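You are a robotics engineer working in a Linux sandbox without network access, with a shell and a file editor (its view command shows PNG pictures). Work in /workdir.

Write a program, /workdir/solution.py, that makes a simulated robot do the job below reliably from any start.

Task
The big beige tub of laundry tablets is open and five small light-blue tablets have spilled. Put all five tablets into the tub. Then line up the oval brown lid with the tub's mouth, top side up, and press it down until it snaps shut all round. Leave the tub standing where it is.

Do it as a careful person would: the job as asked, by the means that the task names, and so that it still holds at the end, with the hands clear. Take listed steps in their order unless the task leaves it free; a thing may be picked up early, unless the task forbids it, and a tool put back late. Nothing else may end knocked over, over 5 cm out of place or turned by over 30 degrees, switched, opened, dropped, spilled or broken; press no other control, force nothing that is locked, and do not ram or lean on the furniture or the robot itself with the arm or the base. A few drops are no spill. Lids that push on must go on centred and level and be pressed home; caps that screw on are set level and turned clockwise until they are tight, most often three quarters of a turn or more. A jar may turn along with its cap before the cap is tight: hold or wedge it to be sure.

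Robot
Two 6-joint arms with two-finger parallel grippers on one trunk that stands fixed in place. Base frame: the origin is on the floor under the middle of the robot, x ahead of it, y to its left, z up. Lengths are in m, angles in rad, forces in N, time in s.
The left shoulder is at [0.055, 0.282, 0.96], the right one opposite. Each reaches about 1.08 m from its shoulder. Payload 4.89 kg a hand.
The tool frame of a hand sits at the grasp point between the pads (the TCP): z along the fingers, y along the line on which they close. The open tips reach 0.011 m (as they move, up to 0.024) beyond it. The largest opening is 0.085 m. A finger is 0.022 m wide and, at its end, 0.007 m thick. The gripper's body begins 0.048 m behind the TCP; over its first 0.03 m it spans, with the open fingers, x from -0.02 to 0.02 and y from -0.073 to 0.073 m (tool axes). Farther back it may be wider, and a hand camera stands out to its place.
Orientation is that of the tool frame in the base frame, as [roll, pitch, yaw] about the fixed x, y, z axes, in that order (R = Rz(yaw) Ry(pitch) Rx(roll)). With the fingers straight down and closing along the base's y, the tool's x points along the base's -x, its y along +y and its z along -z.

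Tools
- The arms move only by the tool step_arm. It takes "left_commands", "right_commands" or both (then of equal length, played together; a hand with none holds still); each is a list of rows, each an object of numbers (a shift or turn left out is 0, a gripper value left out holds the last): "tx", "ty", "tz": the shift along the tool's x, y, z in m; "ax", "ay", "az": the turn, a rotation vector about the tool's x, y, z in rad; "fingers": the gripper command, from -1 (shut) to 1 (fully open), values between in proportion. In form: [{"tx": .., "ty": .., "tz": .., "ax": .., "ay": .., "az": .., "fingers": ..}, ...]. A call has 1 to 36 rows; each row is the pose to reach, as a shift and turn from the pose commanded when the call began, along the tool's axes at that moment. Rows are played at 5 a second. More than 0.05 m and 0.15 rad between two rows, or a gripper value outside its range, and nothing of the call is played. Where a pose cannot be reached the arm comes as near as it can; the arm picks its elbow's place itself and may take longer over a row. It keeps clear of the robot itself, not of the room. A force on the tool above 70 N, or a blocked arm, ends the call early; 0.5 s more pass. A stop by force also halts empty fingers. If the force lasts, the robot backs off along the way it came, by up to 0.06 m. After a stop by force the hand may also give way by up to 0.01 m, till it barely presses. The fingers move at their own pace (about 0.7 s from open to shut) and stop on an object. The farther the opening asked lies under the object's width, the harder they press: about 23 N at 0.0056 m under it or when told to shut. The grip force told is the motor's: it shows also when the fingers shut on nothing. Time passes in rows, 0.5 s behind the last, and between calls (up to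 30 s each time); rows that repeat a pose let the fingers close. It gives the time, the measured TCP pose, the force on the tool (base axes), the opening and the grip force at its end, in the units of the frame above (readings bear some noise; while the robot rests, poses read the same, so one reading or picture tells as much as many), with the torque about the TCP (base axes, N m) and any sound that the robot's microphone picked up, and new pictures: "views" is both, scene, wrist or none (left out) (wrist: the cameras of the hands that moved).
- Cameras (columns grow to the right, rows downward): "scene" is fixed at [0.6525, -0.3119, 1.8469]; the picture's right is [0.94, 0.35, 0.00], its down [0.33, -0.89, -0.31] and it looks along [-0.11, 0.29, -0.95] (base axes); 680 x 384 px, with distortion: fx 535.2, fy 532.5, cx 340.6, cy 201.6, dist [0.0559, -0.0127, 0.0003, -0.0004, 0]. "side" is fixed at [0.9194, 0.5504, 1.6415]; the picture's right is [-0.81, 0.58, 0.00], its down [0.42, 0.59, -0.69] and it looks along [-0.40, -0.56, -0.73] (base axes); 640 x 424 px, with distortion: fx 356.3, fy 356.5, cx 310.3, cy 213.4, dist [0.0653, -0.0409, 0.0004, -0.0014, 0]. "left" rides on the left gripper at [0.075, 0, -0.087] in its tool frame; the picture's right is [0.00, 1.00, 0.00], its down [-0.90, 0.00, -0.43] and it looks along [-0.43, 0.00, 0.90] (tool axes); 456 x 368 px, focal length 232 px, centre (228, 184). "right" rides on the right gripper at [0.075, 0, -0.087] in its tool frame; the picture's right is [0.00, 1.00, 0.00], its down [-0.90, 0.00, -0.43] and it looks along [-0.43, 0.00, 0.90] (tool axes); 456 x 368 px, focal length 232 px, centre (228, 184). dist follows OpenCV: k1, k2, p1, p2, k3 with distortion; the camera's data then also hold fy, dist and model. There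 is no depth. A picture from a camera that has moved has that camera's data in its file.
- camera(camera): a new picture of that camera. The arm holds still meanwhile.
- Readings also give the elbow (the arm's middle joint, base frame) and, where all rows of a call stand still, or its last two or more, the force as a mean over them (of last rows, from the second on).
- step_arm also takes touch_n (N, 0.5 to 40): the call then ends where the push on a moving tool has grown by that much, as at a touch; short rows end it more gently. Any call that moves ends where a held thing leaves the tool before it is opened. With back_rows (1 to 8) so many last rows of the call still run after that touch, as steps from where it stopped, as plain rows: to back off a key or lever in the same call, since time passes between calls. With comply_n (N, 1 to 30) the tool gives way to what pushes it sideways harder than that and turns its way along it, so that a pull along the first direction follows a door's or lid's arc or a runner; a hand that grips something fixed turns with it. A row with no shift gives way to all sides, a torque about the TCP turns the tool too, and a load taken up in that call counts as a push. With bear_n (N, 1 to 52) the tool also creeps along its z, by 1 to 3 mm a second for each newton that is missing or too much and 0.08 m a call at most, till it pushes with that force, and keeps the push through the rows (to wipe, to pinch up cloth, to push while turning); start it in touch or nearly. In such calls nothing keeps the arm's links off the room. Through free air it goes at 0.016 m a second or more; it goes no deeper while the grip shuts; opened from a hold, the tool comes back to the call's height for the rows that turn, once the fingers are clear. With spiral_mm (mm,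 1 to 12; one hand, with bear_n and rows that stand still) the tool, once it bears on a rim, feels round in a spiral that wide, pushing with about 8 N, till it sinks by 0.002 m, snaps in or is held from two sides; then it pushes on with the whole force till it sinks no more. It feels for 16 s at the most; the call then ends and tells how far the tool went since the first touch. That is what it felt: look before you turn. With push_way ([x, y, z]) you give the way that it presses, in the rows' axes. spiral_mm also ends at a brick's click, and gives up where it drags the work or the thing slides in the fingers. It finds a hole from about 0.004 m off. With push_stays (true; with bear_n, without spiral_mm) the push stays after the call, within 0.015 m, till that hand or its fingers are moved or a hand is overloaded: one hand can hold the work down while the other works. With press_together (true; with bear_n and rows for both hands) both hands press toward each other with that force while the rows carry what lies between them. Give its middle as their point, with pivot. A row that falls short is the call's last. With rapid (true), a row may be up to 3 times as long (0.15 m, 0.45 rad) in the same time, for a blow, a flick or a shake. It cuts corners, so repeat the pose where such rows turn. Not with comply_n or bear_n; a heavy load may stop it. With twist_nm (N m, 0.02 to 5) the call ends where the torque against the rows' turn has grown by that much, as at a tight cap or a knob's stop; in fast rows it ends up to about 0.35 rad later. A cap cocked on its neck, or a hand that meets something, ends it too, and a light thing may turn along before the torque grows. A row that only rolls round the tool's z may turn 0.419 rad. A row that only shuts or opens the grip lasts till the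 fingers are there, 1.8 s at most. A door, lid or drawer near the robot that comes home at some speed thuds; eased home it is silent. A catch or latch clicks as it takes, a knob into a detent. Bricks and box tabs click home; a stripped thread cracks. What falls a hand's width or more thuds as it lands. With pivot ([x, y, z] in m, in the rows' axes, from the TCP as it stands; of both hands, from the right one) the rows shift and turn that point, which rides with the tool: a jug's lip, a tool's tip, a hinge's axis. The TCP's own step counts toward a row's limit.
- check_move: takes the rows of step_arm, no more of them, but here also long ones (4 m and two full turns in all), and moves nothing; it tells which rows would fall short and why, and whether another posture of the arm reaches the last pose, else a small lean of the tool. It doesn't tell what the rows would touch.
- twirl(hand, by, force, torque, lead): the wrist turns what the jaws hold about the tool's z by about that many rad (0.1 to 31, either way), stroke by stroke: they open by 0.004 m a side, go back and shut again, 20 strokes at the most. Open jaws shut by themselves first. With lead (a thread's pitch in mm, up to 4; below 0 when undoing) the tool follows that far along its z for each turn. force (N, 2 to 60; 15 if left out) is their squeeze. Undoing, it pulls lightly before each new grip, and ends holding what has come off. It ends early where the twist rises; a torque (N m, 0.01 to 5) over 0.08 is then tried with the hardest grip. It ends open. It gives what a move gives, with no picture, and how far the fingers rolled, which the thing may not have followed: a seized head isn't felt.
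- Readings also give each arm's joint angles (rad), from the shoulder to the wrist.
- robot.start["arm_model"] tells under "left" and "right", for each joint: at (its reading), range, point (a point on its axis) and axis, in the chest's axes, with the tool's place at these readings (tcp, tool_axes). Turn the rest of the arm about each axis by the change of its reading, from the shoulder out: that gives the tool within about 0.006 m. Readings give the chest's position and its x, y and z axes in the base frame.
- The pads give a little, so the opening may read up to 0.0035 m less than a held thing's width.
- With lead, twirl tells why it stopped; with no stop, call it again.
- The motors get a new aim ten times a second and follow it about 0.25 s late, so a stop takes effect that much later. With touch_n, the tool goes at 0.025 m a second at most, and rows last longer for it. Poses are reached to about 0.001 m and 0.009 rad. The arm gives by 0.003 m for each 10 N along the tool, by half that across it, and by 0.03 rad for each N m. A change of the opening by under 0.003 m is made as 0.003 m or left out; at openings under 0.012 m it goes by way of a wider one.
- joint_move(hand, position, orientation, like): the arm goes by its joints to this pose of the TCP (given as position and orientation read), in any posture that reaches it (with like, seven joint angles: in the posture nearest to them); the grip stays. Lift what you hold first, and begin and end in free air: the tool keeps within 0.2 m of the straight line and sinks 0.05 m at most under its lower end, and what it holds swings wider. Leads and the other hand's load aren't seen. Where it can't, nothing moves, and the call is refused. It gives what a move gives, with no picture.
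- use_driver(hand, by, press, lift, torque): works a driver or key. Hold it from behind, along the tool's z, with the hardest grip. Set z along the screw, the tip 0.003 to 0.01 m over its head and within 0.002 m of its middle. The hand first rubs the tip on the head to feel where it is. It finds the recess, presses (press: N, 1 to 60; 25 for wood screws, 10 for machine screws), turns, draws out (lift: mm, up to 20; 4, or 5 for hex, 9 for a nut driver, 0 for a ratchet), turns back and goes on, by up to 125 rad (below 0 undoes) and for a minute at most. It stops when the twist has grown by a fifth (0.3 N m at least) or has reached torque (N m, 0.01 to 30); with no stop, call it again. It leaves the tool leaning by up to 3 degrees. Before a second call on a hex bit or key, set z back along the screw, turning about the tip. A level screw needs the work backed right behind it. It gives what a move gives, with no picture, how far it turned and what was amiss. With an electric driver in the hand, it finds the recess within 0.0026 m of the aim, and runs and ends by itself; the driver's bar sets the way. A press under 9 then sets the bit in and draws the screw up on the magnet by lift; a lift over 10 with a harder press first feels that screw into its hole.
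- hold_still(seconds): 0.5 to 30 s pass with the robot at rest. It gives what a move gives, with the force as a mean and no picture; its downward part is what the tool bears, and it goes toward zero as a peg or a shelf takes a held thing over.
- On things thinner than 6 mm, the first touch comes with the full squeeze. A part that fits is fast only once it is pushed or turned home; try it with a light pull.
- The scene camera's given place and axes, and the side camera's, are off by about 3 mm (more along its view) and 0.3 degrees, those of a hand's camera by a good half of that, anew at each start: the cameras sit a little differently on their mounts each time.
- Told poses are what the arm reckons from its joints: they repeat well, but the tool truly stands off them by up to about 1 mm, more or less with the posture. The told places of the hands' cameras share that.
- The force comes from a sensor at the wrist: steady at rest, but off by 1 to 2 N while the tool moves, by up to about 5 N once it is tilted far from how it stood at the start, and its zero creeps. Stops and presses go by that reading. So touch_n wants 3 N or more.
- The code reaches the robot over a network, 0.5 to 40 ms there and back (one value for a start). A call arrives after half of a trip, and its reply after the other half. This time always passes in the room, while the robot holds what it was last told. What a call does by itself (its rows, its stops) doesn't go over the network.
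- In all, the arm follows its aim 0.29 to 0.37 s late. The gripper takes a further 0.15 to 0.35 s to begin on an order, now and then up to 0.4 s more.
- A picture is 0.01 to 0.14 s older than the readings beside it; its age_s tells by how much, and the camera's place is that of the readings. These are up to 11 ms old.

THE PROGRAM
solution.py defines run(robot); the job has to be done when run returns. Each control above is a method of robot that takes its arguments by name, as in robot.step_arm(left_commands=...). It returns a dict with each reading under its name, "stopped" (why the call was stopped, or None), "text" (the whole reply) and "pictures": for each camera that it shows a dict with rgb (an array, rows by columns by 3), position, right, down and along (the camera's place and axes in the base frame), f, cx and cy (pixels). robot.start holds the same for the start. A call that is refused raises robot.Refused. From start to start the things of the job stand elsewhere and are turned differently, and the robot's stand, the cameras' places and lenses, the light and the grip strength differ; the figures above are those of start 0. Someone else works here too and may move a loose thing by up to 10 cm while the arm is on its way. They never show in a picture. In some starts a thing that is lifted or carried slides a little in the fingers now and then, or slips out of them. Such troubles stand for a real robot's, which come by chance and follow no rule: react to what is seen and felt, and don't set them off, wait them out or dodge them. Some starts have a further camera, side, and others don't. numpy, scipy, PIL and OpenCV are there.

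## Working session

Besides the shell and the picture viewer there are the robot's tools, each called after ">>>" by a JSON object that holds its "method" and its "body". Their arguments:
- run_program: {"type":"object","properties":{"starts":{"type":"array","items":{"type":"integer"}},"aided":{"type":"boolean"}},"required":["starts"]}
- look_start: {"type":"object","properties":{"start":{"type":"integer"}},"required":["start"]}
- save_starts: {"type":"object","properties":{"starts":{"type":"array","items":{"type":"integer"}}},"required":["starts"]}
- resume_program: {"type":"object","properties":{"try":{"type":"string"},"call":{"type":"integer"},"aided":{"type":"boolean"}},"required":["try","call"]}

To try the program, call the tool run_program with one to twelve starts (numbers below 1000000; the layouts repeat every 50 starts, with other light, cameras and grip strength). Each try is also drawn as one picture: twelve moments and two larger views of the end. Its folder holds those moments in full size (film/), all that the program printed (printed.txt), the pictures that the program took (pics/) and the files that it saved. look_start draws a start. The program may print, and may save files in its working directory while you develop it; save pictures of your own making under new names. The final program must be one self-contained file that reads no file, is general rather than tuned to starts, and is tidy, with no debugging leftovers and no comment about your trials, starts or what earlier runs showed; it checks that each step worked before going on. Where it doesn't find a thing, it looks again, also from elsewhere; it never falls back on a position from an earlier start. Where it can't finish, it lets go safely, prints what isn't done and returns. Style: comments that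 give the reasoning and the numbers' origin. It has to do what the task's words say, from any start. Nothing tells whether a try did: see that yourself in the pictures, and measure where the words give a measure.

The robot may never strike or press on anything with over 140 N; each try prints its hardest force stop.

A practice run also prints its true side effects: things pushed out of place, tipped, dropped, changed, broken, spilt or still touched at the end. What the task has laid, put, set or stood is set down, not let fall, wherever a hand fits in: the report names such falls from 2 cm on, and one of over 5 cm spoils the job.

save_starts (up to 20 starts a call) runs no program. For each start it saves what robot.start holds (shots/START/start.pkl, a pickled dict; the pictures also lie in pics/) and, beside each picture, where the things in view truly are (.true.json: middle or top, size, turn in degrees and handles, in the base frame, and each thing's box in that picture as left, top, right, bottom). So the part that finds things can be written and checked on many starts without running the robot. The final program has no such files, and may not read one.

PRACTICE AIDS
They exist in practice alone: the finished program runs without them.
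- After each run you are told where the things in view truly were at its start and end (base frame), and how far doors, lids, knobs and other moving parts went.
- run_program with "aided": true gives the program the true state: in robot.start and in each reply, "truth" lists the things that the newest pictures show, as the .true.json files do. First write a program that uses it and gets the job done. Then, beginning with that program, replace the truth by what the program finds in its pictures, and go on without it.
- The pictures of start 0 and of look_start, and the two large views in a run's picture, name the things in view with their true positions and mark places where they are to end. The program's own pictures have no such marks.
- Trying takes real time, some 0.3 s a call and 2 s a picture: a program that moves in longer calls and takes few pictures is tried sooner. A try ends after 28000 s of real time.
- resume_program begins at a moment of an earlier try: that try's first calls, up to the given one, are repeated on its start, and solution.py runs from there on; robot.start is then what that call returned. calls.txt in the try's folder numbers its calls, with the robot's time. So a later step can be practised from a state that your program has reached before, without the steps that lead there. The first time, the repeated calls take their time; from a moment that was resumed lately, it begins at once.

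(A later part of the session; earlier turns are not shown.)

```bash
cd /workdir && ls runs/011_start0 runs/011_start1 && cat runs/011_start1/trace.txt | cut -c1-230
```

```text
runs/011_start0:
calls.txt
film
film.png
pics
printed.txt
solution.py
trace.txt

runs/011_start1:
calls.txt
film
film.png
pics
printed.txt
solution.py
trace.txt
> find_room
  #1 t2 l n5 [0.3995, 0.3997, 1.2201] [0.1, 0.1, -0.1] F [0.0, -0.1, 0.1] w 0.0853 0.1 
  #2 t4 r n7 [0.3992, -0.3603, 1.2195] [0.0, -0.0, 0.1] F [0.2, 0.9, 1.0] w 0.0853 0.1 
  #3 pic scene
  #4 pic right
  #5 pic left
  #6 pic side
    find_board [0.57, 0.282] 0.1s
    fit_mouth O([0.7907, -0.0507, 0.978] y55.0 s0.99) 0.0s
    fit_mouth O([0.7907, -0.0506, 0.9781] y55.0 s0.99) 0.0s
    find_tub O([0.7907, -0.0506, 0.9781] y55.0 s0.99) 0.4s
> note_things
    find_tablets [T([0.629, 0.034] y154 h18 s0.69), T([0.624, 0.129] y86 h18 s0.55), T([0.621, 0.248] y60 h18 s0.46), T([0.816, 0.149] y44 h18 s0.40)] 1.1s
    find_tablets [T([0.634, 0.031] y152 h18 s0.58), T([0.628, 0.127] y90 h18 s0.45)] 0.6s
    find_tablets [T([0.631, 0.03] y150 h18 s0.54), T([0.622, 0.245] y60 h18 s0.49), T([0.626, 0.125] y86 h18 s0.47)] 0.9s
    find_tablets [T([0.626, 0.031] y156 h18 s0.59), T([0.621, 0.127] y86 h18 s0.53), T([0.617, 0.246] y54 h18 s0.53), T([0.814, 0.148] y38 h18 s0.46), T([0.725, 0.176] y12 h18 s0.38)] 1.1s
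    find_lid O([0.699, -0.297, 0.766] y90.0 s0.88) 0.4s
> gather_tablets
> take_tablet
    tablet_grasp G(left m0.020 [0.617, 0.246, 0.792, 0.942, 0.0, 0.0] o0.052 w0.028) 0.1s
  #7 t10 l n2 [0.3998, 0.3997, 1.2201] [0.1, 0.1, 0.0] F [-0.3, -0.3, -0.1] w 0.0525 0.1 
  #8 t14 l n13 [0.6156, 0.2455, 0.8618] [53.8, -0.3, 0.1] F [0.0, -0.2, 0.1] w 0.0525 0.1 
  #9 pic left
    find_tablets [T([0.619, 0.243] y56 h18 s0.79), T([0.623, 0.124] y92 h18 s0.74), T([0.728, 0.175] y4 h18 s0.65)] 1.2s
    tablet_grasp G(left m0.023 [0.619, 0.243, 0.792, 0.977, 0.0, 0.0] o0.052 w0.028) 0.1s
  #10 t19 l n7 [0.6194, 0.2431, 0.7923] [55.9, 0.1, 0.0] F [0.0, -0.1, -0.1] w 0.0525 0.0 
  #11 t21 l n2 [0.6194, 0.243, 0.7924] [56.4, 0.1, 0.0] F [0.2, -0.2, 0.1] w 0.0281 28.6 
  #12 t23 l n8 [0.6187, 0.2429, 0.8682] [55.9, 0.1, 0.0] F [-0.5, 0.0, -0.9] w 0.0281 28.9 
> put_in_tub
  #13 t29 l n22 [0.7868, -0.0471, 1.0392] [145.0, 3.8, -2.6] F [-0.8, 0.0, -0.1] w 0.0281 28.2 
  #14 pic left
    fit_mouth O([0.7928, -0.0539, 0.9781] y55.2 s0.85) 0.0s
  #15 t35 l n15 [0.8028, -0.0614, 0.9298] [145.0, 12.4, -8.4] F [-0.6, -0.9, 0.7] w 0.0281 28.8 
  #16 t37 l n2 [0.8028, -0.0613, 0.9298] [145.0, 12.5, -8.3] F [-0.6, -1.1, 0.9] w 0.04 0.0  heard: thud
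  #17 t39 l n7 [0.7804, -0.0454, 1.0363] [145.0, 12.5, -8.3] F [0.0, -0.7, -0.1] w 0.04 0.1 
> take_tablet
    tablet_grasp G(left m0.021 [0.623, 0.124, 0.792, 1.606, -0.0, 0.0] o0.052 w0.028) 0.1s
  #18 t40 l n2 [0.7804, -0.0455, 1.0363] [144.9, 12.5, -7.9] F [-0.5, -0.4, 0.0] w 0.0519 0.0 
  #19 t44 l n17 [0.6223, 0.1227, 0.8622] [92.4, -0.2, -0.3] F [-0.4, 0.1, 0.3] w 0.0519 0.0 
  #20 pic left
    find_tablets [T([0.629, 0.029] y154 h18 s0.89), T([0.624, 0.124] y90 h18 s0.81)] 1.3s
    tablet_grasp G(left m0.023 [0.624, 0.124, 0.792, 1.571, 0.0, 0.0] o0.052 w0.028) 0.1s
  #21 t50 l n7 [0.6236, 0.1237, 0.7926] [90.1, -0.0, 0.2] F [-0.4, -0.1, 0.3] w 0.0519 0.0 
  #22 t52 l n2 [0.6236, 0.1238, 0.7927] [90.1, -0.1, 0.2] F [-0.2, 0.2, 0.4] w 0.0281 28.5 
  #23 t54 l n8 [0.6232, 0.1242, 0.8687] [89.6, 0.1, 0.2] F [-0.1, 0.0, -1.1] w 0.0281 28.4 
> put_in_tub
  #24 t61 l n28 [0.7896, -0.0496, 1.0382] [-34.8, 3.8, -2.7] F [-0.6, -0.3, -0.2] w 0.0281 28.4 
  #25 pic left
    fit_mouth O([0.7916, -0.0518, 0.9782] y55.9 s0.82) 0.0s
  #26 t66 l n11 [0.7946, -0.0542, 0.9285] [-33.8, 3.9, -2.6] F [-0.2, -0.1, 0.3] w 0.0281 28.6 
  #27 t68 l n2 [0.7946, -0.0542, 0.9286] [-33.8, 3.9, -2.6] F [0.0, -0.3, 0.8] w 0.04 0.0  heard: thud
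  #28 t70 l n7 [0.7875, -0.0493, 1.0379] [-33.8, 3.9, -2.6] F [0.1, -0.1, 0.0] w 0.04 0.0 
> take_tablet
    tablet_grasp G(left m0.021 [0.725, 0.176, 0.792, 0.209, 0.0, 0.0] o0.052 w0.028) 0.1s
  #29 t71 l n2 [0.7875, -0.0493, 1.0379] [-34.3, 3.9, -2.6] F [-0.2, -0.7, 0.4] w 0.0519 0.0 
  #30 t75 l n16 [0.7243, 0.1765, 0.8639] [12.1, 0.0, 0.4] F [-0.2, 0.0, 0.3] w 0.0519 0.1 
  #31 pic left
    find_tablets [T([0.726, 0.174] y4 h18 s0.77)] 1.3s
    tablet_grasp G(left m0.023 [0.726, 0.174, 0.792, 0.07, 0.0, 0.0] o0.052 w0.028) 0.1s
  #32 t81 l n10 [0.7262, 0.1741, 0.7926] [4.0, -0.2, 0.0] F [-0.4, 0.0, 0.4] w 0.0519 0.0 
  #33 t83 l n2 [0.7262, 0.174, 0.7927] [4.0, -0.1, 0.0] F [0.2, -0.3, 2.1] w 0.0281 28.4 
  #34 t85 l n8 [0.7257, 0.1749, 0.8681] [4.0, -0.2, 0.0] F [-0.2, 0.0, -0.5] w 0.0281 28.1 
> put_in_tub
  #35 t89 l n13 [0.7871, -0.0485, 1.0391] [-34.0, 3.9, -2.8] F [0.0, 0.0, 0.1] w 0.0281 28.8 
  #36 pic left
    fit_mouth O([0.7915, -0.0518, 0.9783] y55.9 s0.83) 0.0s
  #37 t94 l n11 [0.7954, -0.0539, 0.9287] [-34.0, 4.0, -2.2] F [-0.2, 0.3, -0.1] w 0.0281 28.4 
  #38 t96 l n2 [0.7954, -0.0539, 0.9288] [-34.0, 4.0, -2.2] F [-0.1, 0.1, 0.2] w 0.04 0.0  heard: thud
  #39 t98 l n7 [0.7877, -0.048, 1.0375] [-34.5, 4.0, -2.9] F [-0.2, -0.4, -0.1] w 0.04 0.0 
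> take_tablet
    tablet_grasp G(left m0.021 [0.814, 0.148, 0.792, 0.663, 0.0, 0.0] o0.052 w0.028) 0.1s
  #40 t99 l n2 [0.7878, -0.0481, 1.0374] [-34.5, 4.0, -2.9] F [-0.1, -0.5, -0.1] w 0.0519 0.1 
  #41 t104 l n21 [0.8118, 0.1483, 0.8631] [38.2, -0.1, 0.2] F [-0.1, 0.0, 0.2] w 0.0519 0.0 
  #42 pic left
    find_tablets [T([0.815, 0.146] y40 h18 s0.78)] 0.7s
    tablet_grasp G(left m0.023 [0.815, 0.146, 0.792, 0.698, 0.0, 0.0] o0.052 w0.028) 0.1s
  #43 t109 l n7 [0.8152, 0.1457, 0.7929] [39.8, -0.2, 0.2] F [-0.1, -0.1, 0.2] w 0.0519 0.0 
  #44 t111 l n2 [0.8152, 0.1457, 0.793] [40.3, -0.1, 0.2] F [-0.2, 0.1, 0.4] w 0.0281 28.3 
  #45 t113 l n8 [0.8152, 0.1466, 0.8682] [39.6, 0.1, -0.4] F [0.3, 0.2, -0.3] w 0.0281 28.0 
> put_in_tub
  #46 t118 l n21 [0.7879, -0.0497, 1.0372] [-33.9, 4.0, -2.3] F [-0.2, 0.1, 0.2] w 0.0281 28.2 
  #47 pic left
    fit_mouth O([0.7914, -0.0517, 0.9783] y55.6 s0.80) 0.0s
  #48 t124 l n11 [0.7952, -0.0538, 0.9287] [-34.3, 3.4, -2.2] F [0.1, 0.0, 0.6] w 0.0281 28.6 
  #49 t125 l n2 [0.7952, -0.0538, 0.9288] [-34.3, 3.4, -2.2] F [-0.2, 0.2, 0.9] w 0.04 0.0  heard: thud
  #50 t127 l n7 [0.7863, -0.0487, 1.0381] [-34.3, 3.9, -2.8] F [0.1, -0.1, 0.1] w 0.04 0.1 
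> take_tablet
    tablet_grasp G(left m0.021 [0.629, 0.029, 0.792, -0.454, 0.0, -0.0] o0.052 w0.028) 0.1s
  #51 t129 l n2 [0.7863, -0.0487, 1.038] [-34.3, 3.9, -2.8] F [-0.1, -0.1, 0.0] w 0.0519 0.0 
  #52 t132 l n13 [0.6296, 0.0298, 0.862] [-26.2, 0.2, -0.0] F [-0.2, -0.1, 0.4] w 0.0519 0.1 
  #53 pic left
    find_tablets [T([0.63, 0.03] y156 h18 s0.79)] 0.7s
    tablet_grasp G(left m0.023 [0.63, 0.03, 0.792, -0.419, 0.0, -0.0] o0.052 w0.028) 0.1s
  #54 t137 l n7 [0.6295, 0.0295, 0.7923] [-24.2, 0.0, 0.1] F [-0.2, 0.4, 0.2] w 0.0519 0.0 
  #55 t139 l n2 [0.6295, 0.0295, 0.7923] [-24.2, 0.0, 0.1] F [-0.1, 0.1, 0.6] w 0.0281 28.2 
  #56 t141 l n8 [0.6298, 0.0308, 0.8683] [-23.7, -0.4, 0.1] F [0.0, -0.2, -1.0] w 0.0281 28.4 
> put_in_tub
  #57 t144 l n12 [0.7868, -0.0494, 1.0389] [-34.6, 4.0, -2.7] F [-0.5, -0.2, 0.3] w 0.0281 28.2 
  #58 pic left
    fit_mouth O([0.7912, -0.0517, 0.9783] y55.9 s0.86) 0.0s
  #59 t150 l n11 [0.7945, -0.0538, 0.9285] [-34.1, 4.1, -2.8] F [-0.2, -0.4, -0.1] w 0.0281 28.4 
  #60 t152 l n2 [0.7946, -0.054, 0.9289] [-34.1, 3.8, -2.3] F [-0.4, -0.7, 0.0] w 0.04 0.1 
  #61 t154 l n7 [0.7871, -0.0486, 1.0377] [-34.1, 3.8, -2.2] F [-0.2, 0.2, -0.2] w 0.04 0.1 
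> close_tub
> fit_lid_on
    lid_carry None 0.0s
> recover no hand can bring the lid to the tub
> let_go
> survey
  #62 t158 l n17 [0.4, 0.4011, 1.2164] [-0.3, 0.1, -0.4] F [0.2, -0.7, 0.1] w 0.04 0.0 
  #63 t159 l n2 [0.4, 0.401, 1.2165] [0.1, 0.0, -0.4] F [-0.1, -0.3, -0.2] w 0.0853 0.1 
  #64 pic scene
  #65 pic right
  #66 pic left
  #67 pic side
    fit_mouth O([0.7908, -0.0509, 0.978] y55.0 s0.99) 0.1s
    fit_mouth O([0.7908, -0.0508, 0.978] y55.0 s0.99) 0.1s
    find_tub O([0.7908, -0.0508, 0.978] y55.0 s0.99) 0.4s
> note_things
    find_tablets [] 0.4s
    find_tablets [] 0.3s
    find_tablets [] 0.3s
    find_tablets [] 0.3s
    find_lid O([0.699, -0.297, 0.766] y90.0 s0.89) 0.5s
> fit_lid_on
    lid_carry [right, 1, O([0.7912, -0.0517, 0.9783] y55.9 s0.86), 1] 0.0s
> measure_mouth right
> look_at right
  #68 t166 r n18 [0.7742, -0.0775, 1.0557] [-124.1, 0.0, 0.1] F [0.0, -0.8, 0.6] w 0.0853 0.0 
  #69 pic right
    fit_mouth O([0.7915, -0.0537, 0.9787] y54.9 s0.66) 0.0s
    fit_mouth O([0.7917, -0.054, 0.9802] y55.4 s0.95) 0.0s
> measure_lid right
> look_at right
  #70 t170 r n13 [0.6993, -0.3295, 0.8527] [-90.2, 0.3, -0.1] F [-0.1, 0.3, 1.2] w 0.0853 0.1 
  #71 pic right
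    find_lid O([0.7, -0.302, 0.766] y90.0 s0.87) 0.1s
    fit_lid O([0.7006, -0.3006, 0.7674] y89.7 s0.82) 0.0s
> pinch_lid
  #72 t172 r n5 [0.6996, -0.3691, 0.8077] [-90.2, -0.2, 0.0] F [-0.5, -0.5, 1.0] w 0.0853 0.0 
  #73 t174 r n4 [0.7002, -0.3693, 0.7802] [-90.2, -0.2, 0.0] F [-0.7, -0.5, 0.8] w 0.0853 0.1 
  #74 t175 r n3 [0.7005, -0.3646, 0.78] [-90.2, 0.3, -0.1] F [0.0, -0.7, 1.0] w 0.0853 0.1 
  #75 t177 r n2 [0.7004, -0.3645, 0.7804] [-90.2, 0.3, -0.1] F [0.4, -0.8, 1.0] w 0.0789 28.3 
  #76 t179 r n6 [0.701, -0.3656, 0.8045] [-90.2, -0.2, -0.1] F [0.5, -0.3, 0.5] w 0.0789 27.9 
> lay_lid
  #77 t183 r n19 [0.7544, -0.1074, 1.0195] [-124.7, 0.1, 0.3] F [-0.2, -0.8, 0.0] w 0.0783 28.3 
> see_lid
  #78 pic right
    follow_print [O([0.7911, -0.0536, 1.007] y55.8 s0.94), 0.043] 0.3s
  #79 t186 r n6 [0.7542, -0.1077, 1.0037] [-125.1, -0.1, -0.3] F [0.1, -0.3, 0.5] w 0.0783 28.1 
> see_lid
  #80 pic right
    follow_print [O([0.7914, -0.0543, 0.9905] y55.3 s0.94), 0.039] 0.3s
  #81 t187 r n3 [0.7549, -0.1078, 0.9973] [-125.2, 0.1, 0.2] F [-0.1, -0.4, 0.8] w 0.0783 27.9 
  #82 t189 r n2 [0.7549, -0.1078, 0.9974] [-125.2, 0.1, 0.2] F [0.0, -0.5, 1.1] w 0.0853 0.0 
  #83 t191 r n6 [0.7547, -0.1073, 1.0219] [-124.6, 0.1, 0.2] F [0.3, 0.1, 0.4] w 0.0853 0.1 
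  #84 t192 r n4 [0.7737, -0.0798, 1.0568] [-124.1, -0.1, -0.3] F [-0.5, -0.7, 0.7] w 0.0853 0.0 
> see_lid
  #85 pic right
    follow_print [O([0.7918, -0.054, 0.9806] y63.1 s0.99), 0.006] 0.3s
> press_lid
  #86 t194 r n2 [0.7738, -0.08, 1.057] [-124.1, -0.1, -0.3] F [-0.1, -0.7, 0.6] w 0.0 15.3 
  #87 t196 r n4 [0.792, -0.0534, 1.0364] [-124.1, -0.1, -0.3] F [-0.2, -0.7, 0.6] w 0.0 15.2 
  #88 t197 r n3 [0.7923, -0.0536, 1.0274] [-124.1, -0.1, -0.3] F [0.1, 0.1, 1.1] w 0.0 15.2 
  #89 t198 r n3 [0.7922, -0.0535, 1.0236] [-124.1, 0.2, -0.3] F [-0.4, -1.1, 10.0] w 0.0 18.7 
  #90 t199 r n3 [0.7923, -0.0534, 1.0235] [-124.1, 0.3, -0.2] F [-0.5, -1.6, 13.5] w 0.0 18.8 
  #91 t201 r n3 [0.7925, -0.0533, 1.0235] [-124.1, 0.4, -0.2] F [-0.8, -1.4, 16.7] w 0.0 19.1 
  #92 t202 r n3 [0.7925, -0.0533, 1.0234] [-124.1, 0.4, -0.1] F [-0.9, -1.6, 20.4] w 0.0 19.1 
  #93 t203 r n3 [0.7923, -0.0535, 1.0225] [-124.1, 0.4, -0.0] F [-0.8, -1.8, 21.9] w 0.0 19.2  heard: snap
  #94 t205 r n6 [0.7922, -0.0546, 1.0389] [-124.1, -0.1, -0.1] F [-0.1, 0.0, 0.2] w 0.0 15.6 
  #95 t207 r n5 [0.8106, -0.0251, 1.036] [-124.1, 3.8, 2.0] F [0.4, -0.8, 0.5] w 0.0 15.3 
  #96 t208 r n3 [0.8105, -0.0249, 1.0267] [-124.1, 3.8, 2.0] F [0.3, -0.9, 0.9] w 0.0 15.6 
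  #97 t209 r n3 [0.8106, -0.025, 1.0245] [-124.1, 3.8, 2.0] F [0.3, -0.6, 0.8] w 0.0 15.8 
  #98 t210 r n3 [0.8104, -0.025, 1.0235] [-124.1, 3.8, 2.1] F [0.6, -0.7, 3.0] w 0.0 15.3 
  #99 t212 r n3 [0.8103, -0.0249, 1.0234] [-124.1, 3.8, 2.1] F [0.4, -0.5, 5.0] w 0.0 15.1 
  #100 t213 r n3 [0.8103, -0.0249, 1.0233] [-124.2, 3.9, 2.0] F [0.6, -0.4, 8.7] w 0.0 15.7 
  #101 t214 r n3 [0.8103, -0.0249, 1.0233] [-124.2, 3.9, 2.0] F [0.3, -0.4, 11.9] w 0.0 15.2 
  #102 t215 r n3 [0.8103, -0.0249, 1.0232] [-124.2, 4.1, 2.1] F [0.6, -0.9, 15.6] w 0.0 14.9 
  #103 t217 r n3 [0.8102, -0.0248, 1.0232] [-124.2, 4.1, 2.1] F [0.5, -0.6, 18.7] w 0.0 19.3 
  #104 t218 r n3 [0.8102, -0.0248, 1.0231] [-124.2, 4.1, 2.0] F [0.0, -0.6, 21.8] w 0.0 19.5 
  #105 t219 r n3 [0.8102, -0.0248, 1.0231] [-124.1, 4.3, 2.1] F [0.0, -0.7, 25.5] w 0.0 19.1 
  #106 t221 r n6 [0.8102, -0.0247, 1.0368] [-124.2, 3.8, 2.0] F [0.4, -0.6, 0.9] w 0.0 15.2 
  #107 t223 r n8 [0.7716, -0.0836, 1.0355] [-124.1, 0.0, 0.1] F [0.3, 0.0, 0.8] w 0.0 15.8 
  #108 t224 r n3 [0.7715, -0.0835, 1.026] [-124.1, 0.0, 0.1] F [0.3, -0.4, 1.0] w 0.0 14.9 
  #109 t226 r n3 [0.7714, -0.0835, 1.0244] [-124.1, -0.0, 0.0] F [-0.5, -0.7, 1.6] w 0.0 15.4 
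  #110 t227 r n3 [0.7716, -0.0835, 1.0225] [-124.1, -0.0, 0.0] F [-0.1, -0.8, 1.4] w 0.0 16.3 
  #111 t228 r n3 [0.7716, -0.0835, 1.0224] [-124.1, 0.0, 0.1] F [-0.2, -1.1, 4.5] w 0.0 19.0 
  #112 t229 r n3 [0.7716, -0.0836, 1.0224] [-124.1, 0.1, 0.0] F [-0.3, -1.5, 8.3] w 0.0 19.9 
  #113 t231 r n3 [0.7716, -0.0836, 1.0223] [-124.1, 0.2, 0.1] F [-1.2, -1.6, 11.9] w 0.0 19.4 
  #114 t232 r n3 [0.7716, -0.0836, 1.0223] [-124.1, 0.3, 0.0] F [-1.4, -1.3, 15.4] w 0.0 19.2 
  #115 t233 r n3 [0.7717, -0.0836, 1.0223] [-124.1, 0.4, -0.0] F [-1.7, -1.8, 19.3] w 0.0 19.0 
  #116 t234 r n3 [0.7717, -0.0836, 1.0223] [-124.1, 0.4, 0.1] F [-2.2, -1.8, 22.2] w 0.0 18.4 
  #117 t236 r n3 [0.7717, -0.0836, 1.0222] [-124.1, 0.5, 0.0] F [-2.3, -2.1, 26.2] w 0.0 19.3 
  #118 t238 r n6 [0.7717, -0.0836, 1.0378] [-124.2, -0.5, 0.2] F [-0.3, -0.8, 1.1] w 0.0 15.7 
  #119 t242 r n21 [0.3995, -0.3584, 1.2207] [-0.1, -0.3, 0.0] F [0.1, 0.4, 0.6] w 0.0 15.6 
  #120 t244 r n2 [0.3995, -0.3584, 1.2207] [-0.1, -0.3, 0.0] F [-0.1, 0.2, 0.7] w 0.0847 0.1 
end
```

```bash
cd /workdir && cat dev/lib0.py; cat dev/e6.py; cat dev/e5.py; cat runs/012_start1/printed.txt; cat runs/013_start1/printed.txt; sed -n '/close_tub/,$p' runs/011_start0/trace.txt | head -50 | cut -c1-250
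```

```text
import numpy as np, cv2, pickle
from scipy.spatial.transform import Rotation as Rot
def rpy(o): return Rot.from_euler('xyz',o).as_matrix()
def down(yaw): return Rot.from_euler('z',yaw).as_matrix()@np.diag([-1.,1,-1])
def frame(z,x):
    z=np.array(z,float);z/=np.linalg.norm(z);x=np.array(x,float);x-=z*(x@z);x/=np.linalg.norm(x)
    return np.column_stack([x,np.cross(z,x),z])
def fing(w): return float(np.clip(2*w/0.085-1,-1,1))
class Bot:
    def __init__(s,robot):
        s.r=robot; s.last=robot.start; s.n=0
    def pose(s,h): return np.array(s.last[h+'_position']),rpy(s.last[h+'_orientation'])
    def upd(s,rep):
        d=dict(s.last); d.update(rep); s.last=d; return rep
    def rows(s,h,p,R,step=0.04,ang=0.13,n=None,w=None):
        p0,R0=s.pose(h); d=R0.T@(np.array(p)-p0); a=Rot.from_matrix(R0.T@R).as_rotvec()
        n=n or max(1,int(np.ceil(max(np.linalg.norm(d)/step,np.linalg.norm(a)/ang))))
        rows=[]
        for i in range(1,n+1):
            t=i/n; r=dict(zip(('tx','ty','tz','ax','ay','az'),map(float,np.r_[d*t,a*t])))
            if w is not None: r['fingers']=fing(w)
            rows.append(r)
        return rows
    def go(s,h,p,R=None,step=0.04,w=None,hold=0,quiet=False,**k):
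        if R is None: R=s.pose(h)[1]
        while True:
            rows=s.rows(h,p,R,step,w=w); rows+=[rows[-1]]*hold
            rep=s.upd(s.r.step_arm(**{h+'_commands':rows[:36]},**k))
            if len(rows)<=36 or rep['stopped']: break
        if not quiet: s.say(h,'go',rep,p)
        return rep
    def say(s,h,tag,rep,p=None):
        extra=[l for l in rep['text'].split('\n') if not l.startswith(('left_','right_','clock','chest','left joints','right joints','stopped'))]
        print(tag,h,'t',rep.get('clock'),'want',None if p is None else np.round(p,4),'at',rep.get(h+'_position'),rep.get(h+'_orientation'),'F',rep.get(h+'_ft_force'),'T',rep.get(h+'_torque'),'w',rep.get(h+'_grip_width'),rep.get(h+'_grip_force'),'q',rep.get(h+'_joint angles'),'stop',rep['stopped'],extra)
    def grip(s,h,w):
        rep=s.upd(s.r.step_arm(**{h+'_commands':[{'fingers':fing(w)}]*2})); s.say(h,'grip',rep); return rep
    def pic(s,c):
        rep=s.r.camera(camera=c); return rep['pictures'][c]
    def look(s,h,cam,target,xhint):
        # tool pose whose camera sits at cam and looks at target; xhint ~ tool x direction
        Rc=frame(np.array(target)-np.array(cam),xhint)
        R=Rc@Rot.from_euler('y',0.4435).as_matrix()
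        p=np.array(cam)-R@np.array([0.075,0,-0.087])
        return p,R
def tr(robot,cam='right'):
    rep=robot.camera(camera=cam)
    T={t['name']:t for t in rep.get('truth',[])}; l=T.get('tablet tub lid'); t=T.get('laundry tablet tub')
    return (np.round((np.array(l['centre'])-[0.7925,-0.052,0.99])*1000,1).tolist(),l['yaw'],l.get('tilt'),t and (t['centre'][:2],t['yaw']))
def run(robot):
    b=Bot(robot); b.say=lambda *a:None
    R=down(np.radians(-125)); c=np.array([0.7925,-0.052,0]); base=c-0.0645*R[:,0]
    def at(dx,dy,z):
        p=base+R[:,0]*dx-R[:,1]*dy+[0,0,z]
        for k in range(3):
            b.go('right',p,R,step=0.003,hold=1)
            if np.linalg.norm(b.pose('right')[0]-p)<0.0005: break
    b.grip('right',0.085); print('open',tr(robot))
    for dx,dy,z in ((0,0,0.9955),(0,0.0015,0.9955),(0,-0.0015,0.9955),(0.0015,0,0.9955),(0,0.0015,0.998),(0,-0.0015,0.998),(0,0,0.998),(0,0.001,0.9945),(0,-0.001,0.9945)):
        at(0,0,0.9942); r=b.grip('right',0.071); a=tr(robot); w=r['right_grip_width']
        at(0,0,1.003); at(dx,dy,1.003); at(dx,dy,z); h=tr(robot); F=b.last['right_ft_force']
        r=b.grip('right',0.085); print((dx,dy,z),'pinched',a[:3],w,'held',h[:3],F,'open',tr(robot),[l for l in r['text'].split('\n') if 'heard' in l])
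def tr(robot,cam='scene'):
    rep=robot.camera(camera=cam)
    return [(t['name'][-7:],t['centre'],t.get('yaw'),t.get('tilt')) for t in rep.get('truth',[]) if 'tub' in t['name']]
def run(robot):
    b=Bot(robot)
    print('held',tr(robot,'right'))
    b.grip('right',0.085); print('open',tr(robot,'right'))
    for i in range(3):
        robot.hold_still(seconds=1); print('wait',tr(robot,'right'))
    p,R=b.pose('right')
    b.go('right',p+[0,0,0.025],R,step=0.006); print('up',tr(robot,'right'))
    robot.hold_still(seconds=3); print('wait',tr(robot,'right'))
held [('let tub', [0.792, -0.052, 0.872], -125.0, 0), ('tub lid', [0.793, -0.054, 0.993], -124.0, 0)]
grip right t 188.7 want None at [0.755, -0.1079, 0.9977] [-3.14, -0.004, 0.956] F [-0.2, -0.5, 1.0] T [0.08, -0.01, 0.02] w 0.0853 0.0 q [0.244, 0.663, 0.0, 1.049, 1.714, 1.567, 2.429] stop None []
open [('let tub', [0.793, -0.052, 0.872], -125.0, 0), ('tub lid', [0.792, -0.052, 0.99], -117.0, 0)]
wait [('let tub', [0.793, -0.052, 0.872], -125.0, 0), ('tub lid', [0.792, -0.052, 0.99], -117.0, 0)]
wait [('let tub', [0.793, -0.052, 0.872], -125.0, 0), ('tub lid', [0.792, -0.052, 0.99], -117.0, 0)]
wait [('let tub', [0.793, -0.052, 0.872], -125.0, 0), ('tub lid', [0.792, -0.052, 0.99], -117.0, 0)]
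go right t 195.1 want [ 0.755  -0.1079  1.0227] at [0.755, -0.1071, 1.0216] [-3.14, -0.003, 0.958] F [-0.4, -0.9, 0.9] T [0.16, -0.04, -0.01] w 0.0853 0.2 q [0.244, 0.656, 0.0, 1.0, 1.656, 1.567, 2.429] stop None []
up [('let tub', [0.793, -0.052, 0.872], -125.0, 0), ('tub lid', [0.792, -0.052, 0.99], -117.0, 0)]
wait [('let tub', [0.793, -0.052, 0.872], -125.0, 0), ('tub lid', [0.792, -0.052, 0.99], -117.0, 0)]
open ([-0.5, 0.0, 0.0], -117.0, 0, ([0.793, -0.053], -125.0))
(0, 0, 0.9955) pinched ([-1.5, 7.0, 2.0], -114.0, 2) 0.0745 held ([0.5, 8.0, -2.0], -114.0, 0) [-0.4, -0.3, 1.3] open ([0.5, 8.0, -2.0], -114.0, 0, ([0.795, -0.051], -123.0)) []
(0, 0.0015, 0.9955) pinched ([0.5, 8.0, -2.0], -114.0, 0) 0.0713 held ([0.5, 9.0, -2.0], -115.0, 0) [-0.1, -0.6, 0.7] open ([0.5, 9.0, -2.0], -115.0, 0, ([0.795, -0.051], -123.0)) []
(0, -0.0015, 0.9955) pinched ([0.5, 9.0, -2.0], -115.0, 0) 0.0713 held ([1.5, 9.0, -2.0], -115.0, 0) [-0.7, -1.2, 0.3] open ([1.5, 9.0, -2.0], -115.0, 0, ([0.795, -0.051], -123.0)) []
(0.0015, 0, 0.9955) pinched ([1.5, 9.0, -2.0], -115.0, 0) 0.0713 held ([1.5, 9.0, -2.0], -115.0, 0) [-0.4, -0.7, 0.8] open ([1.5, 9.0, -2.0], -115.0, 0, ([0.795, -0.051], -123.0)) []
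(0, 0.0015, 0.998) pinched ([1.5, 9.0, -2.0], -115.0, 0) 0.0713 held ([0.5, 10.0, -2.0], -115.0, 0) [-0.1, -0.6, 0.9] open ([0.5, 10.0, -2.0], -115.0, 0, ([0.795, -0.051], -123.0)) []
(0, -0.0015, 0.998) pinched ([0.5, 10.0, -2.0], -115.0, 0) 0.0713 held ([1.5, 10.0, -2.0], -115.0, 0) [0.2, -0.8, 1.7] open ([1.5, 10.0, -2.0], -115.0, 0, ([0.795, -0.051], -123.0)) []
(0, 0, 0.998) pinched ([1.5, 10.0, -2.0], -115.0, 0) 0.0713 held ([1.5, 10.0, -2.0], -115.0, 0) [0.2, -0.4, 0.8] open ([1.5, 10.0, -2.0], -115.0, 0, ([0.795, -0.051], -123.0)) []
(0, 0.001, 0.9945) pinched ([1.5, 10.0, -2.0], -115.0, 0) 0.0713 held ([1.5, 10.0, -2.0], -115.0, 0) [-0.2, -0.3, 0.4] open ([1.5, 10.0, -2.0], -115.0, 0, ([0.795, -0.051], -123.0)) []
(0, -0.001, 0.9945) pinched ([1.5, 10.0, -2.0], -115.0, 0) 0.0713 held ([1.5, 10.0, -2.0], -115.0, 0) [-0.1, -1.1, 1.2] open ([1.5, 10.0, -2.0], -115.0, 0, ([0.795, -0.051], -123.0)) []
> close_tub
> fit_lid_on
    lid_carry [left, 0, O([0.6182, -0.0243, 0.9786] y90.3 s0.66), 1] 0.0s
> measure_mouth left
> look_at left
  #61 t155 l n2 [0.6182, -0.0244, 1.0387] [0.4, -0.0, 0.2] F [0.0, -0.5, -0.4] w 0.0851 0.0 
  #62 t159 l n14 [0.6182, -0.0553, 1.0561] [-89.9, -0.2, -0.0] F [-0.4, 0.2, -0.5] w 0.0851 0.0 
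  #63 pic left
    fit_mouth O([0.6173, -0.0229, 0.979] y91.2 s0.56) 0.0s
    fit_mouth O([0.6169, -0.0231, 0.9807] y90.6 s0.98) 0.0s
> measure_lid left
> look_at left
  #64 t166 l n33 [0.6485, -0.2152, 0.8513] [90.1, -0.0, -0.1] F [0.2, -0.2, -0.2] w 0.0851 0.0 
  #65 pic left
    find_lid O([0.649, -0.245, 0.766] y90.0 s0.86) 0.1s
    fit_lid O([0.6501, -0.2488, 0.7683] y89.7 s0.85) 0.0s
> pinch_lid
  #66 t168 l n4 [0.6504, -0.1801, 0.8082] [89.6, -0.0, -0.2] F [-0.1, 0.1, -0.2] w 0.0851 0.1 
  #67 t170 l n4 [0.6545, -0.1818, 0.7929] [89.6, 0.8, -0.4] F [0.3, 0.0, -0.4] w 0.0851 0.0  the left forearm leant on something, up to 48 N hardest press of base, trunk or arm so far: 48 N
  #68 t172 l n6 [0.6537, -0.1846, 0.8059] [90.0, 1.2, -0.7] F [0.0, -0.4, -0.8] w 0.0851 0.1 stopped in row 5 (left hand): the arm was blocked (forearm on something outside); the commanded pose is now th the left forearm leant on something, up to 77 
  #69 t174 l n4 [0.6541, -0.1851, 0.7926] [89.6, 0.9, -0.4] F [0.3, -0.1, -0.1] w 0.0851 0.1  the left forearm leant on something, up to 49 N hardest press of base, trunk or arm so far: 76 N stops so far: 1
  #70 t176 l n3 [0.6511, -0.187, 0.8052] [89.8, 0.8, -0.9] F [-0.1, -0.1, -0.3] w 0.0851 0.0 stopped in row 3 (left hand): the arm was blocked (forearm on something outside); the commanded pose is now th the left forearm leant on something, up to 77 
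  #71 t177 l n4 [0.6534, -0.186, 0.7924] [89.8, 0.9, -0.5] F [0.3, 0.0, -0.1] w 0.0851 0.2  the left forearm leant on something, up to 46 N hardest press of base, trunk or arm so far: 77 N stops so far: 2
  #72 t179 l n2 [0.6527, -0.1866, 0.7924] [89.8, 0.5, -0.7] F [-1.1, 0.1, 2.6] w 0.072 1.6  the left forearm leant on something, up to 47 N hardest press of base, trunk or arm so far: 77 N stops so far: 2
  #73 t180 l n2 [0.6527, -0.1864, 0.7924] [89.4, 0.8, -0.6] F [-0.2, 0.1, 0.0] w 0.0849 0.1  the left forearm leant on something, up to 46 N hardest press of base, trunk or arm so far: 77 N stops so far: 2
  #74 t183 l n6 [0.653, -0.1881, 0.8048] [90.0, 1.1, -0.7] F [0.3, -0.1, -0.9] w 0.0849 0.1 stopped in row 6 (left hand): the arm was blocked (forearm on something outside); the commanded pose is now th the left forearm leant on something, up to 78 N
  #75 t184 l n4 [0.6539, -0.1899, 0.7922] [89.9, 0.8, -0.6] F [0.1, -0.1, 0.3] w 0.0849 0.1  the left forearm leant on something, up to 48 N hardest press of base, trunk or arm so far: 78 N stops so far: 3
  #76 t186 l n3 [0.6515, -0.1904, 0.8053] [89.7, 1.0, -0.9] F [-0.2, 0.1, -0.2] w 0.0849 0.2 stopped in row 3 (left hand): the arm was blocked (forearm on something outside); the commanded pose is now th the left forearm leant on something, up to 76 
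  #77 t188 l n4 [0.6533, -0.1904, 0.792] [89.8, 0.7, -0.4] F [0.1, 0.0, 0.3] w 0.0849 0.0  the left forearm leant on something, up to 43 N hardest press of base, trunk or arm so far: 78 N stops so far: 4
  #78 t189 l n2 [0.6516, -0.1912, 0.7928] [89.7, 0.5, -0.7] F [-0.6, 0.5, 5.0] w 0.0715 2.0  the left forearm leant on something, up to 45 N hardest press of base, trunk or arm so far: 78 N stops so far: 4
  #79 t191 l n2 [0.6528, -0.1915, 0.7956] [89.8, 0.7, -0.7] F [0.1, -0.1, 0.1] w 0.0849 0.0  the left forearm leant on something, up to 38 N hardest press of base, trunk or arm so far: 78 N stops so far: 4
  #80 t194 l n7 [0.6534, -0.1932, 0.8049] [89.7, 1.2, -0.9] F [0.1, -0.1, -0.8] w 0.0849 0.1 stopped in row 6 (left hand): the arm was blocked (forearm on something outside); the commanded pose is now th the left forearm leant on something, up to 76 
  #81 t195 l n4 [0.6542, -0.1947, 0.7923] [89.8, 0.8, -0.5] F [-0.1, -0.2, -0.2] w 0.0849 0.1  the left forearm leant on something, up to 48 N hardest press of base, trunk or arm so far: 78 N stops so far: 5
  #82 t197 l n3 [0.6528, -0.1952, 0.8053] [89.6, 1.1, -0.8] F [0.1, -0.7, -0.4] w 0.0849 0.1 stopped in row 3 (left hand): the arm was blocked (forearm on something outside); the commanded pose is now th the left forearm leant on something, up to 77 
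  #83 t199 l n4 [0.6536, -0.1955, 0.7926] [89.7, 1.0, -0.6] F [0.0, -0.3, 0.4] w 0.0849 0.0  the left forearm leant on something, up to 49 N hardest press of base, trunk or arm so far: 78 N stops so far: 6
  #84 t202 l n2 [0.6536, -0.1969, 0.7955] [89.5, 0.6, -1.0] F [-0.2, -0.2, -0.6] w 0.0715 0.0 stopped in row 2 (left hand): the held thing left the tool; the commanded pose is now the measured one the left forearm leant on something, up to 49 N harde
  #85 t203 l n2 [0.6535, -0.1967, 0.7957] [89.6, 0.7, -0.7] F [0.2, -0.1, -0.3] w 0.0851 0.0  the left forearm leant on something, up to 18 N hardest press of base, trunk or arm so far: 78 N stops so far: 6
> recover the fingers get no hold of the lid
> let_go
  #86 t205 l n6 [0.6522, -0.196, 0.848] [89.5, 0.4, -0.5] F [-0.3, -0.1, -0.5] w 0.0851 0.0  the left forearm leant on something, up to 16 N hardest press of base, trunk or arm so far: 78 N stops so far: 6
> survey
  #87 t211 l n27 [0.3994, 0.402, 1.2171] [-0.1, 0.1, -0.4] F [0.3, -0.1, 0.2] w 0.0851 0.2  hardest press of base, trunk or arm so far: 78 N stops so far: 6
  #88 pic scene
  #89 pic right
  #90 pic left
  #91 pic side
    fit_mouth O([0.6205, -0.018, 0.9781] y85.4 s0.65) 0.1s
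    fit_mouth O([0.6205, -0.018, 0.9781] y85.4 s0.67) 0.0s
    find_tub O([0.6205, -0.018, 0.9781] y85.4 s0.67) 0.5s
> note_things
```

```bash
cd /workdir && sed -n '/close_tub/,$p' runs/011_start0/trace.txt | sed -n 50,100p | cut -c1-200; cat shots/0/pics/*scene.true.json 2>/dev/null | head -c 3000; ls shots | head -60 | tr '\n' ' '
```

```text
> note_things
    find_tablets [] 0.4s
    find_tablets [] 0.4s
    find_tablets [] 0.3s
    find_tablets [] 0.3s
    find_lid O([0.651, -0.249, 0.766] y90.0 s0.89) 0.4s
> fit_lid_on
    lid_carry [right, 1, O([0.6169, -0.0231, 0.9807] y90.6 s0.98), 1] 0.0s
> measure_mouth right
> look_at right
  #92 t218 r n14 [0.6167, -0.0539, 1.058] [-89.2, 0.1, 0.0] F [0.1, -0.5, -1.3] w 0.0851 0.0  hardest press of base, trunk or arm so far: 78 N stops so far: 6
  #93 pic right
    fit_mouth O([0.6229, -0.0248, 0.9804] y85.6 s0.52) 0.0s
    fit_mouth O([0.6225, -0.0243, 0.9777] y84.7 s1.00) 0.0s
> measure_lid right
> look_at right
  #94 t221 r n14 [0.65, -0.2806, 0.8508] [-90.1, 0.0, 0.2] F [0.2, 0.0, -0.6] w 0.0851 0.1  hardest press of base, trunk or arm so far: 78 N stops so far: 6
  #95 pic right
    find_lid O([0.652, -0.254, 0.766] y90.0 s0.87) 0.1s
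    fit_lid O([0.6519, -0.2532, 0.7648] y89.2 s0.82) 0.0s
> pinch_lid
  #96 t223 r n5 [0.6508, -0.3221, 0.808] [-90.6, -0.4, 0.0] F [0.2, 0.9, -0.7] w 0.0851 0.1  hardest press of base, trunk or arm so far: 78 N stops so far: 6
  #97 t225 r n4 [0.6512, -0.322, 0.7805] [-90.9, 0.2, -0.1] F [0.4, 0.0, -0.2] w 0.0851 0.0  hardest press of base, trunk or arm so far: 78 N stops so far: 6
  #98 t226 r n3 [0.6508, -0.3173, 0.7798] [-90.9, 0.2, -0.2] F [0.0, -0.2, -1.2] w 0.0851 0.0  hardest press of base, trunk or arm so far: 78 N stops so far: 6
  #99 t228 r n2 [0.6508, -0.3172, 0.7802] [-90.9, 0.2, -0.1] F [0.0, 0.0, -0.8] w 0.0784 22.1  hardest press of base, trunk or arm so far: 78 N stops so far: 6
  #100 t230 r n6 [0.651, -0.3179, 0.8045] [-90.6, -0.1, 0.0] F [0.6, -0.3, -1.0] w 0.0784 22.4  hardest press of base, trunk or arm so far: 78 N stops so far: 6
> lay_lid
  #101 t232 r n20 [0.6494, -0.2871, 0.9952] [-103.7, -0.1, -0.1] F [-0.1, 0.0, -0.5] w 0.0715 0.0 stopped in row 9 (right hand): the held thing left the tool; the commanded pose is now the measured on
> recover the lid slipped out of the fingers
> let_go
> survey
  #102 t236 r n16 [0.4003, -0.3601, 1.2199] [-0.1, -0.2, -0.1] F [-0.1, -0.1, -1.1] w 0.0715 0.1  hardest press of base, trunk or arm so far: 78 N stops so far: 6
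  #103 t238 r n2 [0.4003, -0.3601, 1.2199] [-0.1, -0.2, -0.1] F [0.4, -0.5, -0.6] w 0.0851 0.0  hardest press of base, trunk or arm so far: 78 N stops so far: 6
  #104 pic scene
  #105 pic right
  #106 pic left
  #107 pic side
    fit_mouth O([0.6205, -0.018, 0.9781] y85.4 s0.66) 0.1s
    fit_mouth O([0.6205, -0.018, 0.9781] y85.4 s0.67) 0.1s
    find_tub O([0.6205, -0.018, 0.9781] y85.4 s0.67) 0.5s
> note_things
    find_tablets [] 0.4s
    find_tablets [] 0.4s
    find_tablets [] 0.4s
    find_tablets [] 0.4s
    find_lid O([0.669, -0.186, 0.766] y84.0 s0.85) 0.5s
> fit_lid_on
    lid_carry [right, 1, O([0.6225, -0.0243, 0.9777] y84.7 s1.00), 1] 0.0s
> measure_mouth right
> look_at right
  #108 t244 r n15 [0.619, -0.0544, 1.0562] [-95.3, 0.2, 0.1] F [0.5, -0.5, -0.1] w 0.0851 0.0  hardest press of base, trunk or arm so far: 78 N stops so far: 6
{"time_s": 0.0, "things": [{"name": "laundry tablet", "centre": [0.817, 0.263, 0.775], "size": [0.038, 0.028, 0.018], "yaw": -114.0, "tilt": 0, "foot_top_z": [0.766, 0.784], "box": [493, 131, 516, 152]}, {"name": "laundry tablet tub", "centre": [0.62, -0.024, 0.872], "size": [0.216, 0.146, 0.212], "yaw": 91.0, "tilt": 0, "foot_top_z": [0.766, 0.978], "box": [333, 156, 422, 277]}, {"name": "laundry tablet", "centre": [0.695, 0.197, 0.775], "size": [0.038, 0.028, 0.018], "yaw": 148.0, "tilt": 0, "foot_top_z": [0.766, 0.784], "box": [430, 138, 452, 160]}, {"name": "laundry tablet", "centre": [0.669, 0.276, 0.775], "size": [0.038, 0.028, 0.018], "yaw": 91.0, "tilt": 0, "foot_top_z": [0.766, 0.784], "box": [432, 105, 450, 125]}, {"name": "laundry tablet", "centre": [0.834, 0.05, 0.775], "size": [0.038, 0.028, 0.018], "yaw": 40.0, "tilt": 0, "foot_top_z": [0.766, 0.784], "box": [474, 224, 497, 243]}, {"name": "laundry tablet", "centre":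 [0.632, 0.156, 0.775], "size": [0.038, 0.028, 0.018], "yaw": 103.0, "tilt": 0, "foot_top_z": [0.766, 0.784], "box": [401, 146, 415, 166]}]}0 1 10 11 12 13 14 15 16 17 18 19 2 20 21 22 23 24 25 26 27 28 29 3 30 31 32 33 34 35 36 37 38 39 4 40 41 42 43 44 45 46 47 48 49 5 6 7 8 9 
```

View /workdir/runs/011_start1/film.png

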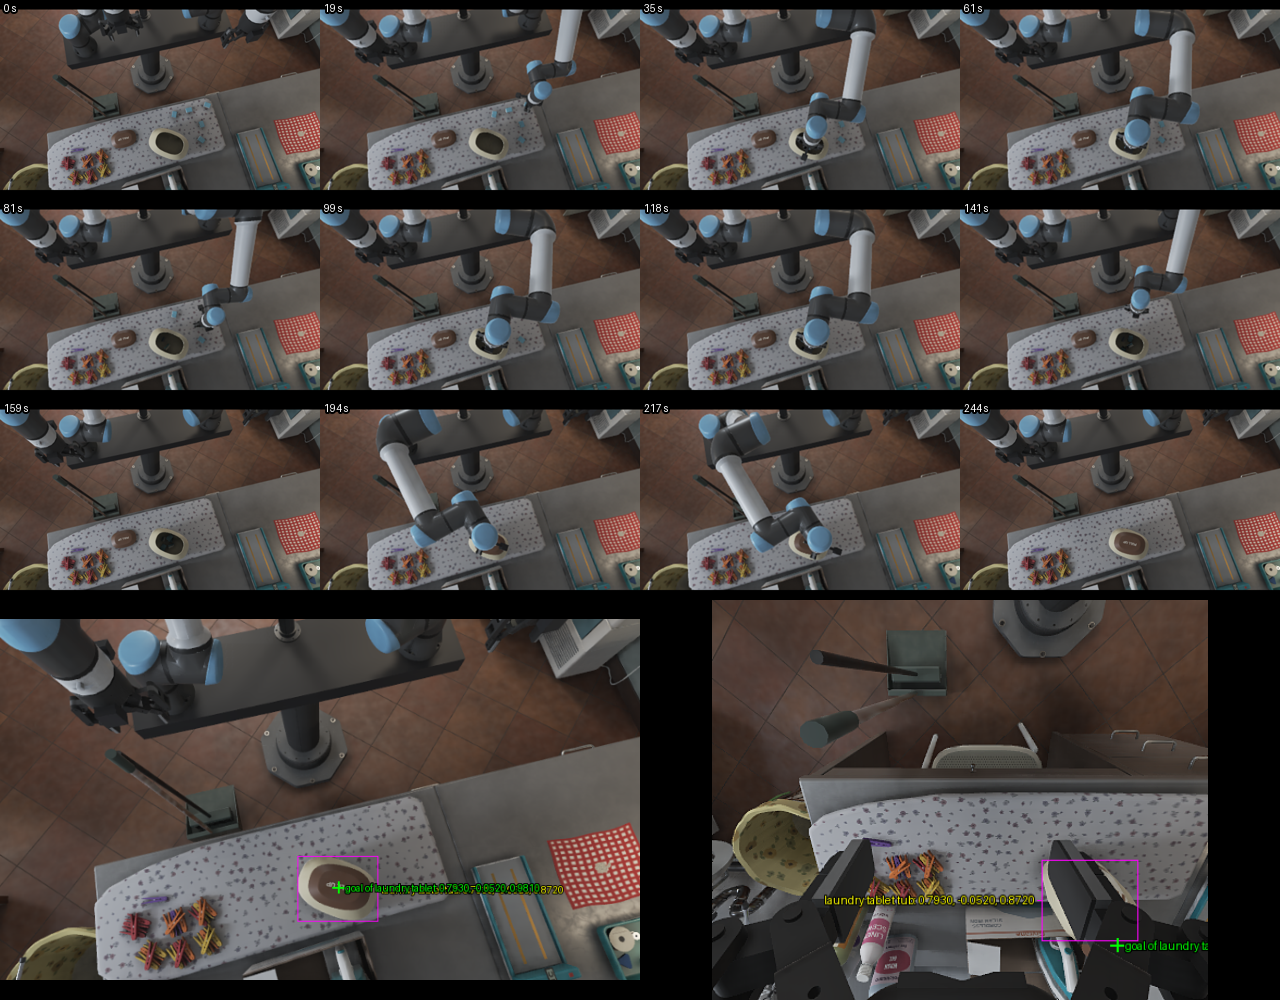

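```bash
cd /workdir && ls runs/011_start1/pics | head -80 | tr '\n' ' '; cat mont.py; cat t_fine3.py | head -40; cat t_fine.py | head -30
```

```text
000_left.json 000_left.png 000_right.json 000_right.png 000_scene.json 000_scene.png 000_side.json 000_side.png 003_scene.json 003_scene.png 004_right.json 004_right.png 005_left.json 005_left.png 006_side.json 006_side.png 010_left.json 010_left.png 017_left.json 017_left.png 025_left.json 025_left.png 032_left.json 032_left.png 040_left.json 040_left.png 047_left.json 047_left.png 055_left.json 055_left.png 062_left.json 062_left.png 070_left.json 070_left.png 076_left.json 076_left.png 084_scene.json 084_scene.png 085_right.json 085_right.png 086_left.json 086_left.png 087_side.json 087_side.png 089_right.json 089_right.png 092_right.json 092_right.png 100_right.json 100_right.png 102_right.json 102_right.png 107_right.json 107_right.png import cv2,numpy as np,sys
def mont(files,out,cols=3,scale=1.0,labels=None,gamma=1.0):
    ims=[]
    for i,f in enumerate(files):
        im=cv2.imread(f) if isinstance(f,str) else f
        if gamma!=1: im=(255*(im/255.)**gamma).astype(np.uint8)
        im=cv2.resize(im,None,fx=scale,fy=scale,interpolation=cv2.INTER_CUBIC if scale>1 else cv2.INTER_AREA)
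        if labels: cv2.putText(im,str(labels[i]),(4,16),0,0.55,(0,255,255),1)
        ims.append(im)
    h=max(i.shape[0] for i in ims);w=max(i.shape[1] for i in ims)
    rows=(len(ims)+cols-1)//cols
    M=np.zeros((rows*h,cols*w,3),np.uint8)
    for i,im in enumerate(ims): M[i//cols*h:i//cols*h+im.shape[0],i%cols*w:i%cols*w+im.shape[1]]=im
    cv2.imwrite(out,M)
from t_fine import *
import inspect
src=open('dev/b_vision.py').read(); src=src[src.index('def follow_print'):src.index('def tablet_postures')]
def variant(w): 
    g=dict(globals()); exec(src.replace('[0.03, 0.003]',str(w)),g); return g['follow_print']
for s,lidpic,mouthpic,pics in ((1,'runs/011_start1/pics/092_right.png','runs/011_start1/pics/089_right.png',sorted(glob.glob('runs/012_start1/pics/*right.png'))[-7:]+['runs/011_start1/pics/107_right.png']),
    (0,'runs/005_start0/pics/005_right.png',None,['runs/007_start0/pics/%03d_right.png'%n for n in(56,58,91)])):
    r=room_of(s); v,p=hv(lidpic,0.085); v.place(r.corner,r.tub); l=fit_lid(v,r.lid); print('lid',l); pr=read_print(v,l)
    if mouthpic:
        v,p=hv(mouthpic,0.085); print('mouth',fit_mouth([v],fit_mouth([v],r.tub),0.002))
    for f in pics:
        v,p=hv(f,0.085); out=[]
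        for w in([0.03,0.003],[1,1]):
            l,t=variant(w)(v,pr,r.tub); out.append((l.centre.round(4).tolist(),round(np.degrees(l.yaw),1),round(l.score,3),round(t,3)))
        o=fit_lid(v,l)
        print(f[-13:],v.hand[0].round(4),out,'outline',o.centre.round(4),round(o.score,2))
from t_plan import *
from geo import loadpic
from mont import mont
import glob
def hv(f,w):
    p=loadpic(f); x=-0.4298*p['along']-0.9029*p['down']; z=0.9029*p['along']-0.4298*p['down']; R=np.column_stack([x,p['right'],z])
    return View(p,(p['position']-R@CAMERA,R,w)),p
def show(p,v,pts):
    im=cv2.resize((255*(p['rgb'][...,::-1]/255.)**0.6).astype(np.uint8),None,fx=1.4,fy=1.4,interpolation=cv2.INTER_CUBIC)
    for q,s in zip((v.project(pts)+0.5)*1.4-0.5,v.shows(pts)): cv2.circle(im,tuple(np.round(q*16).astype(int)),12,(0,255,0) if s else (0,0,255),-1,shift=4)
    return im
def boxpts(t):
    e=np.linspace(-.5,.5,9); P=[(a,b,.5) for a in e for b in(-.5,.5)]+[(b,a,.5) for a in e for b in(-.5,.5)]
    return np.array(P)*t.size@turn_z(t.yaw).T+t.centre
if __name__=='__main__':
    r=room_of(0); ims=[]
    for n,w in((5,.05),(13,.028),(24,.05),(27,.028)):
        v,p=hv(f'runs/007_start0/pics/{n:03d}_left.png',w); v.balance(r.corner,r.tub); t0=time.time()
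        T=[fit_tablet(v,s,BOARD_Z,r.tub) for s in blue_spots(v,r.corner+[-0.03,-0.85],r.corner+[0.5,0.2],BOARD_Z+0.012,r.tub)]
        print(n,v.hand[0].round(3),[(t.centre.round(4).tolist(),round(np.degrees(t.yaw)),t.size,round(t.score,2)) for t in T],round(time.time()-t0,1))
        ims.append(show(p,v,np.concatenate([boxpts(t) for t in T])))
    for n,w,c in((49,.079,(0.621,-0.023,1.015)),(51,.079,(0.621,-0.024,0.986)),(56,.085,(0.621,-0.024,0.98)),(58,.085,(0.621,-0.024,0.98)),(91,.085,(0.621,-0.024,0.978))):
        v,p=hv(f'runs/007_start0/pics/{n:03d}_right.png',w)
        for off in((0,0,0),(0.004,-0.003,0.002)):
            l,tilt=fit_outline([v],oval_points(LID,SKIRT_H),np.array(c)+off,np.radians(88),bluer_outside,np.array([.01,.01,.004,.2,.04,.04]),(0.010,0.004,0.0015,0.001))
            print(n,v.hand[0].round(4),l.centre.round(4),round(np.degrees(l.yaw),1),round(l.score,2),round(np.degrees(tilt),1))
        ims.append(show(p,v,oval_points(LID,SKIRT_H)@turn_z(l.yaw).T+l.centre))
    mont(ims,'v/fine.png',3,1)
```

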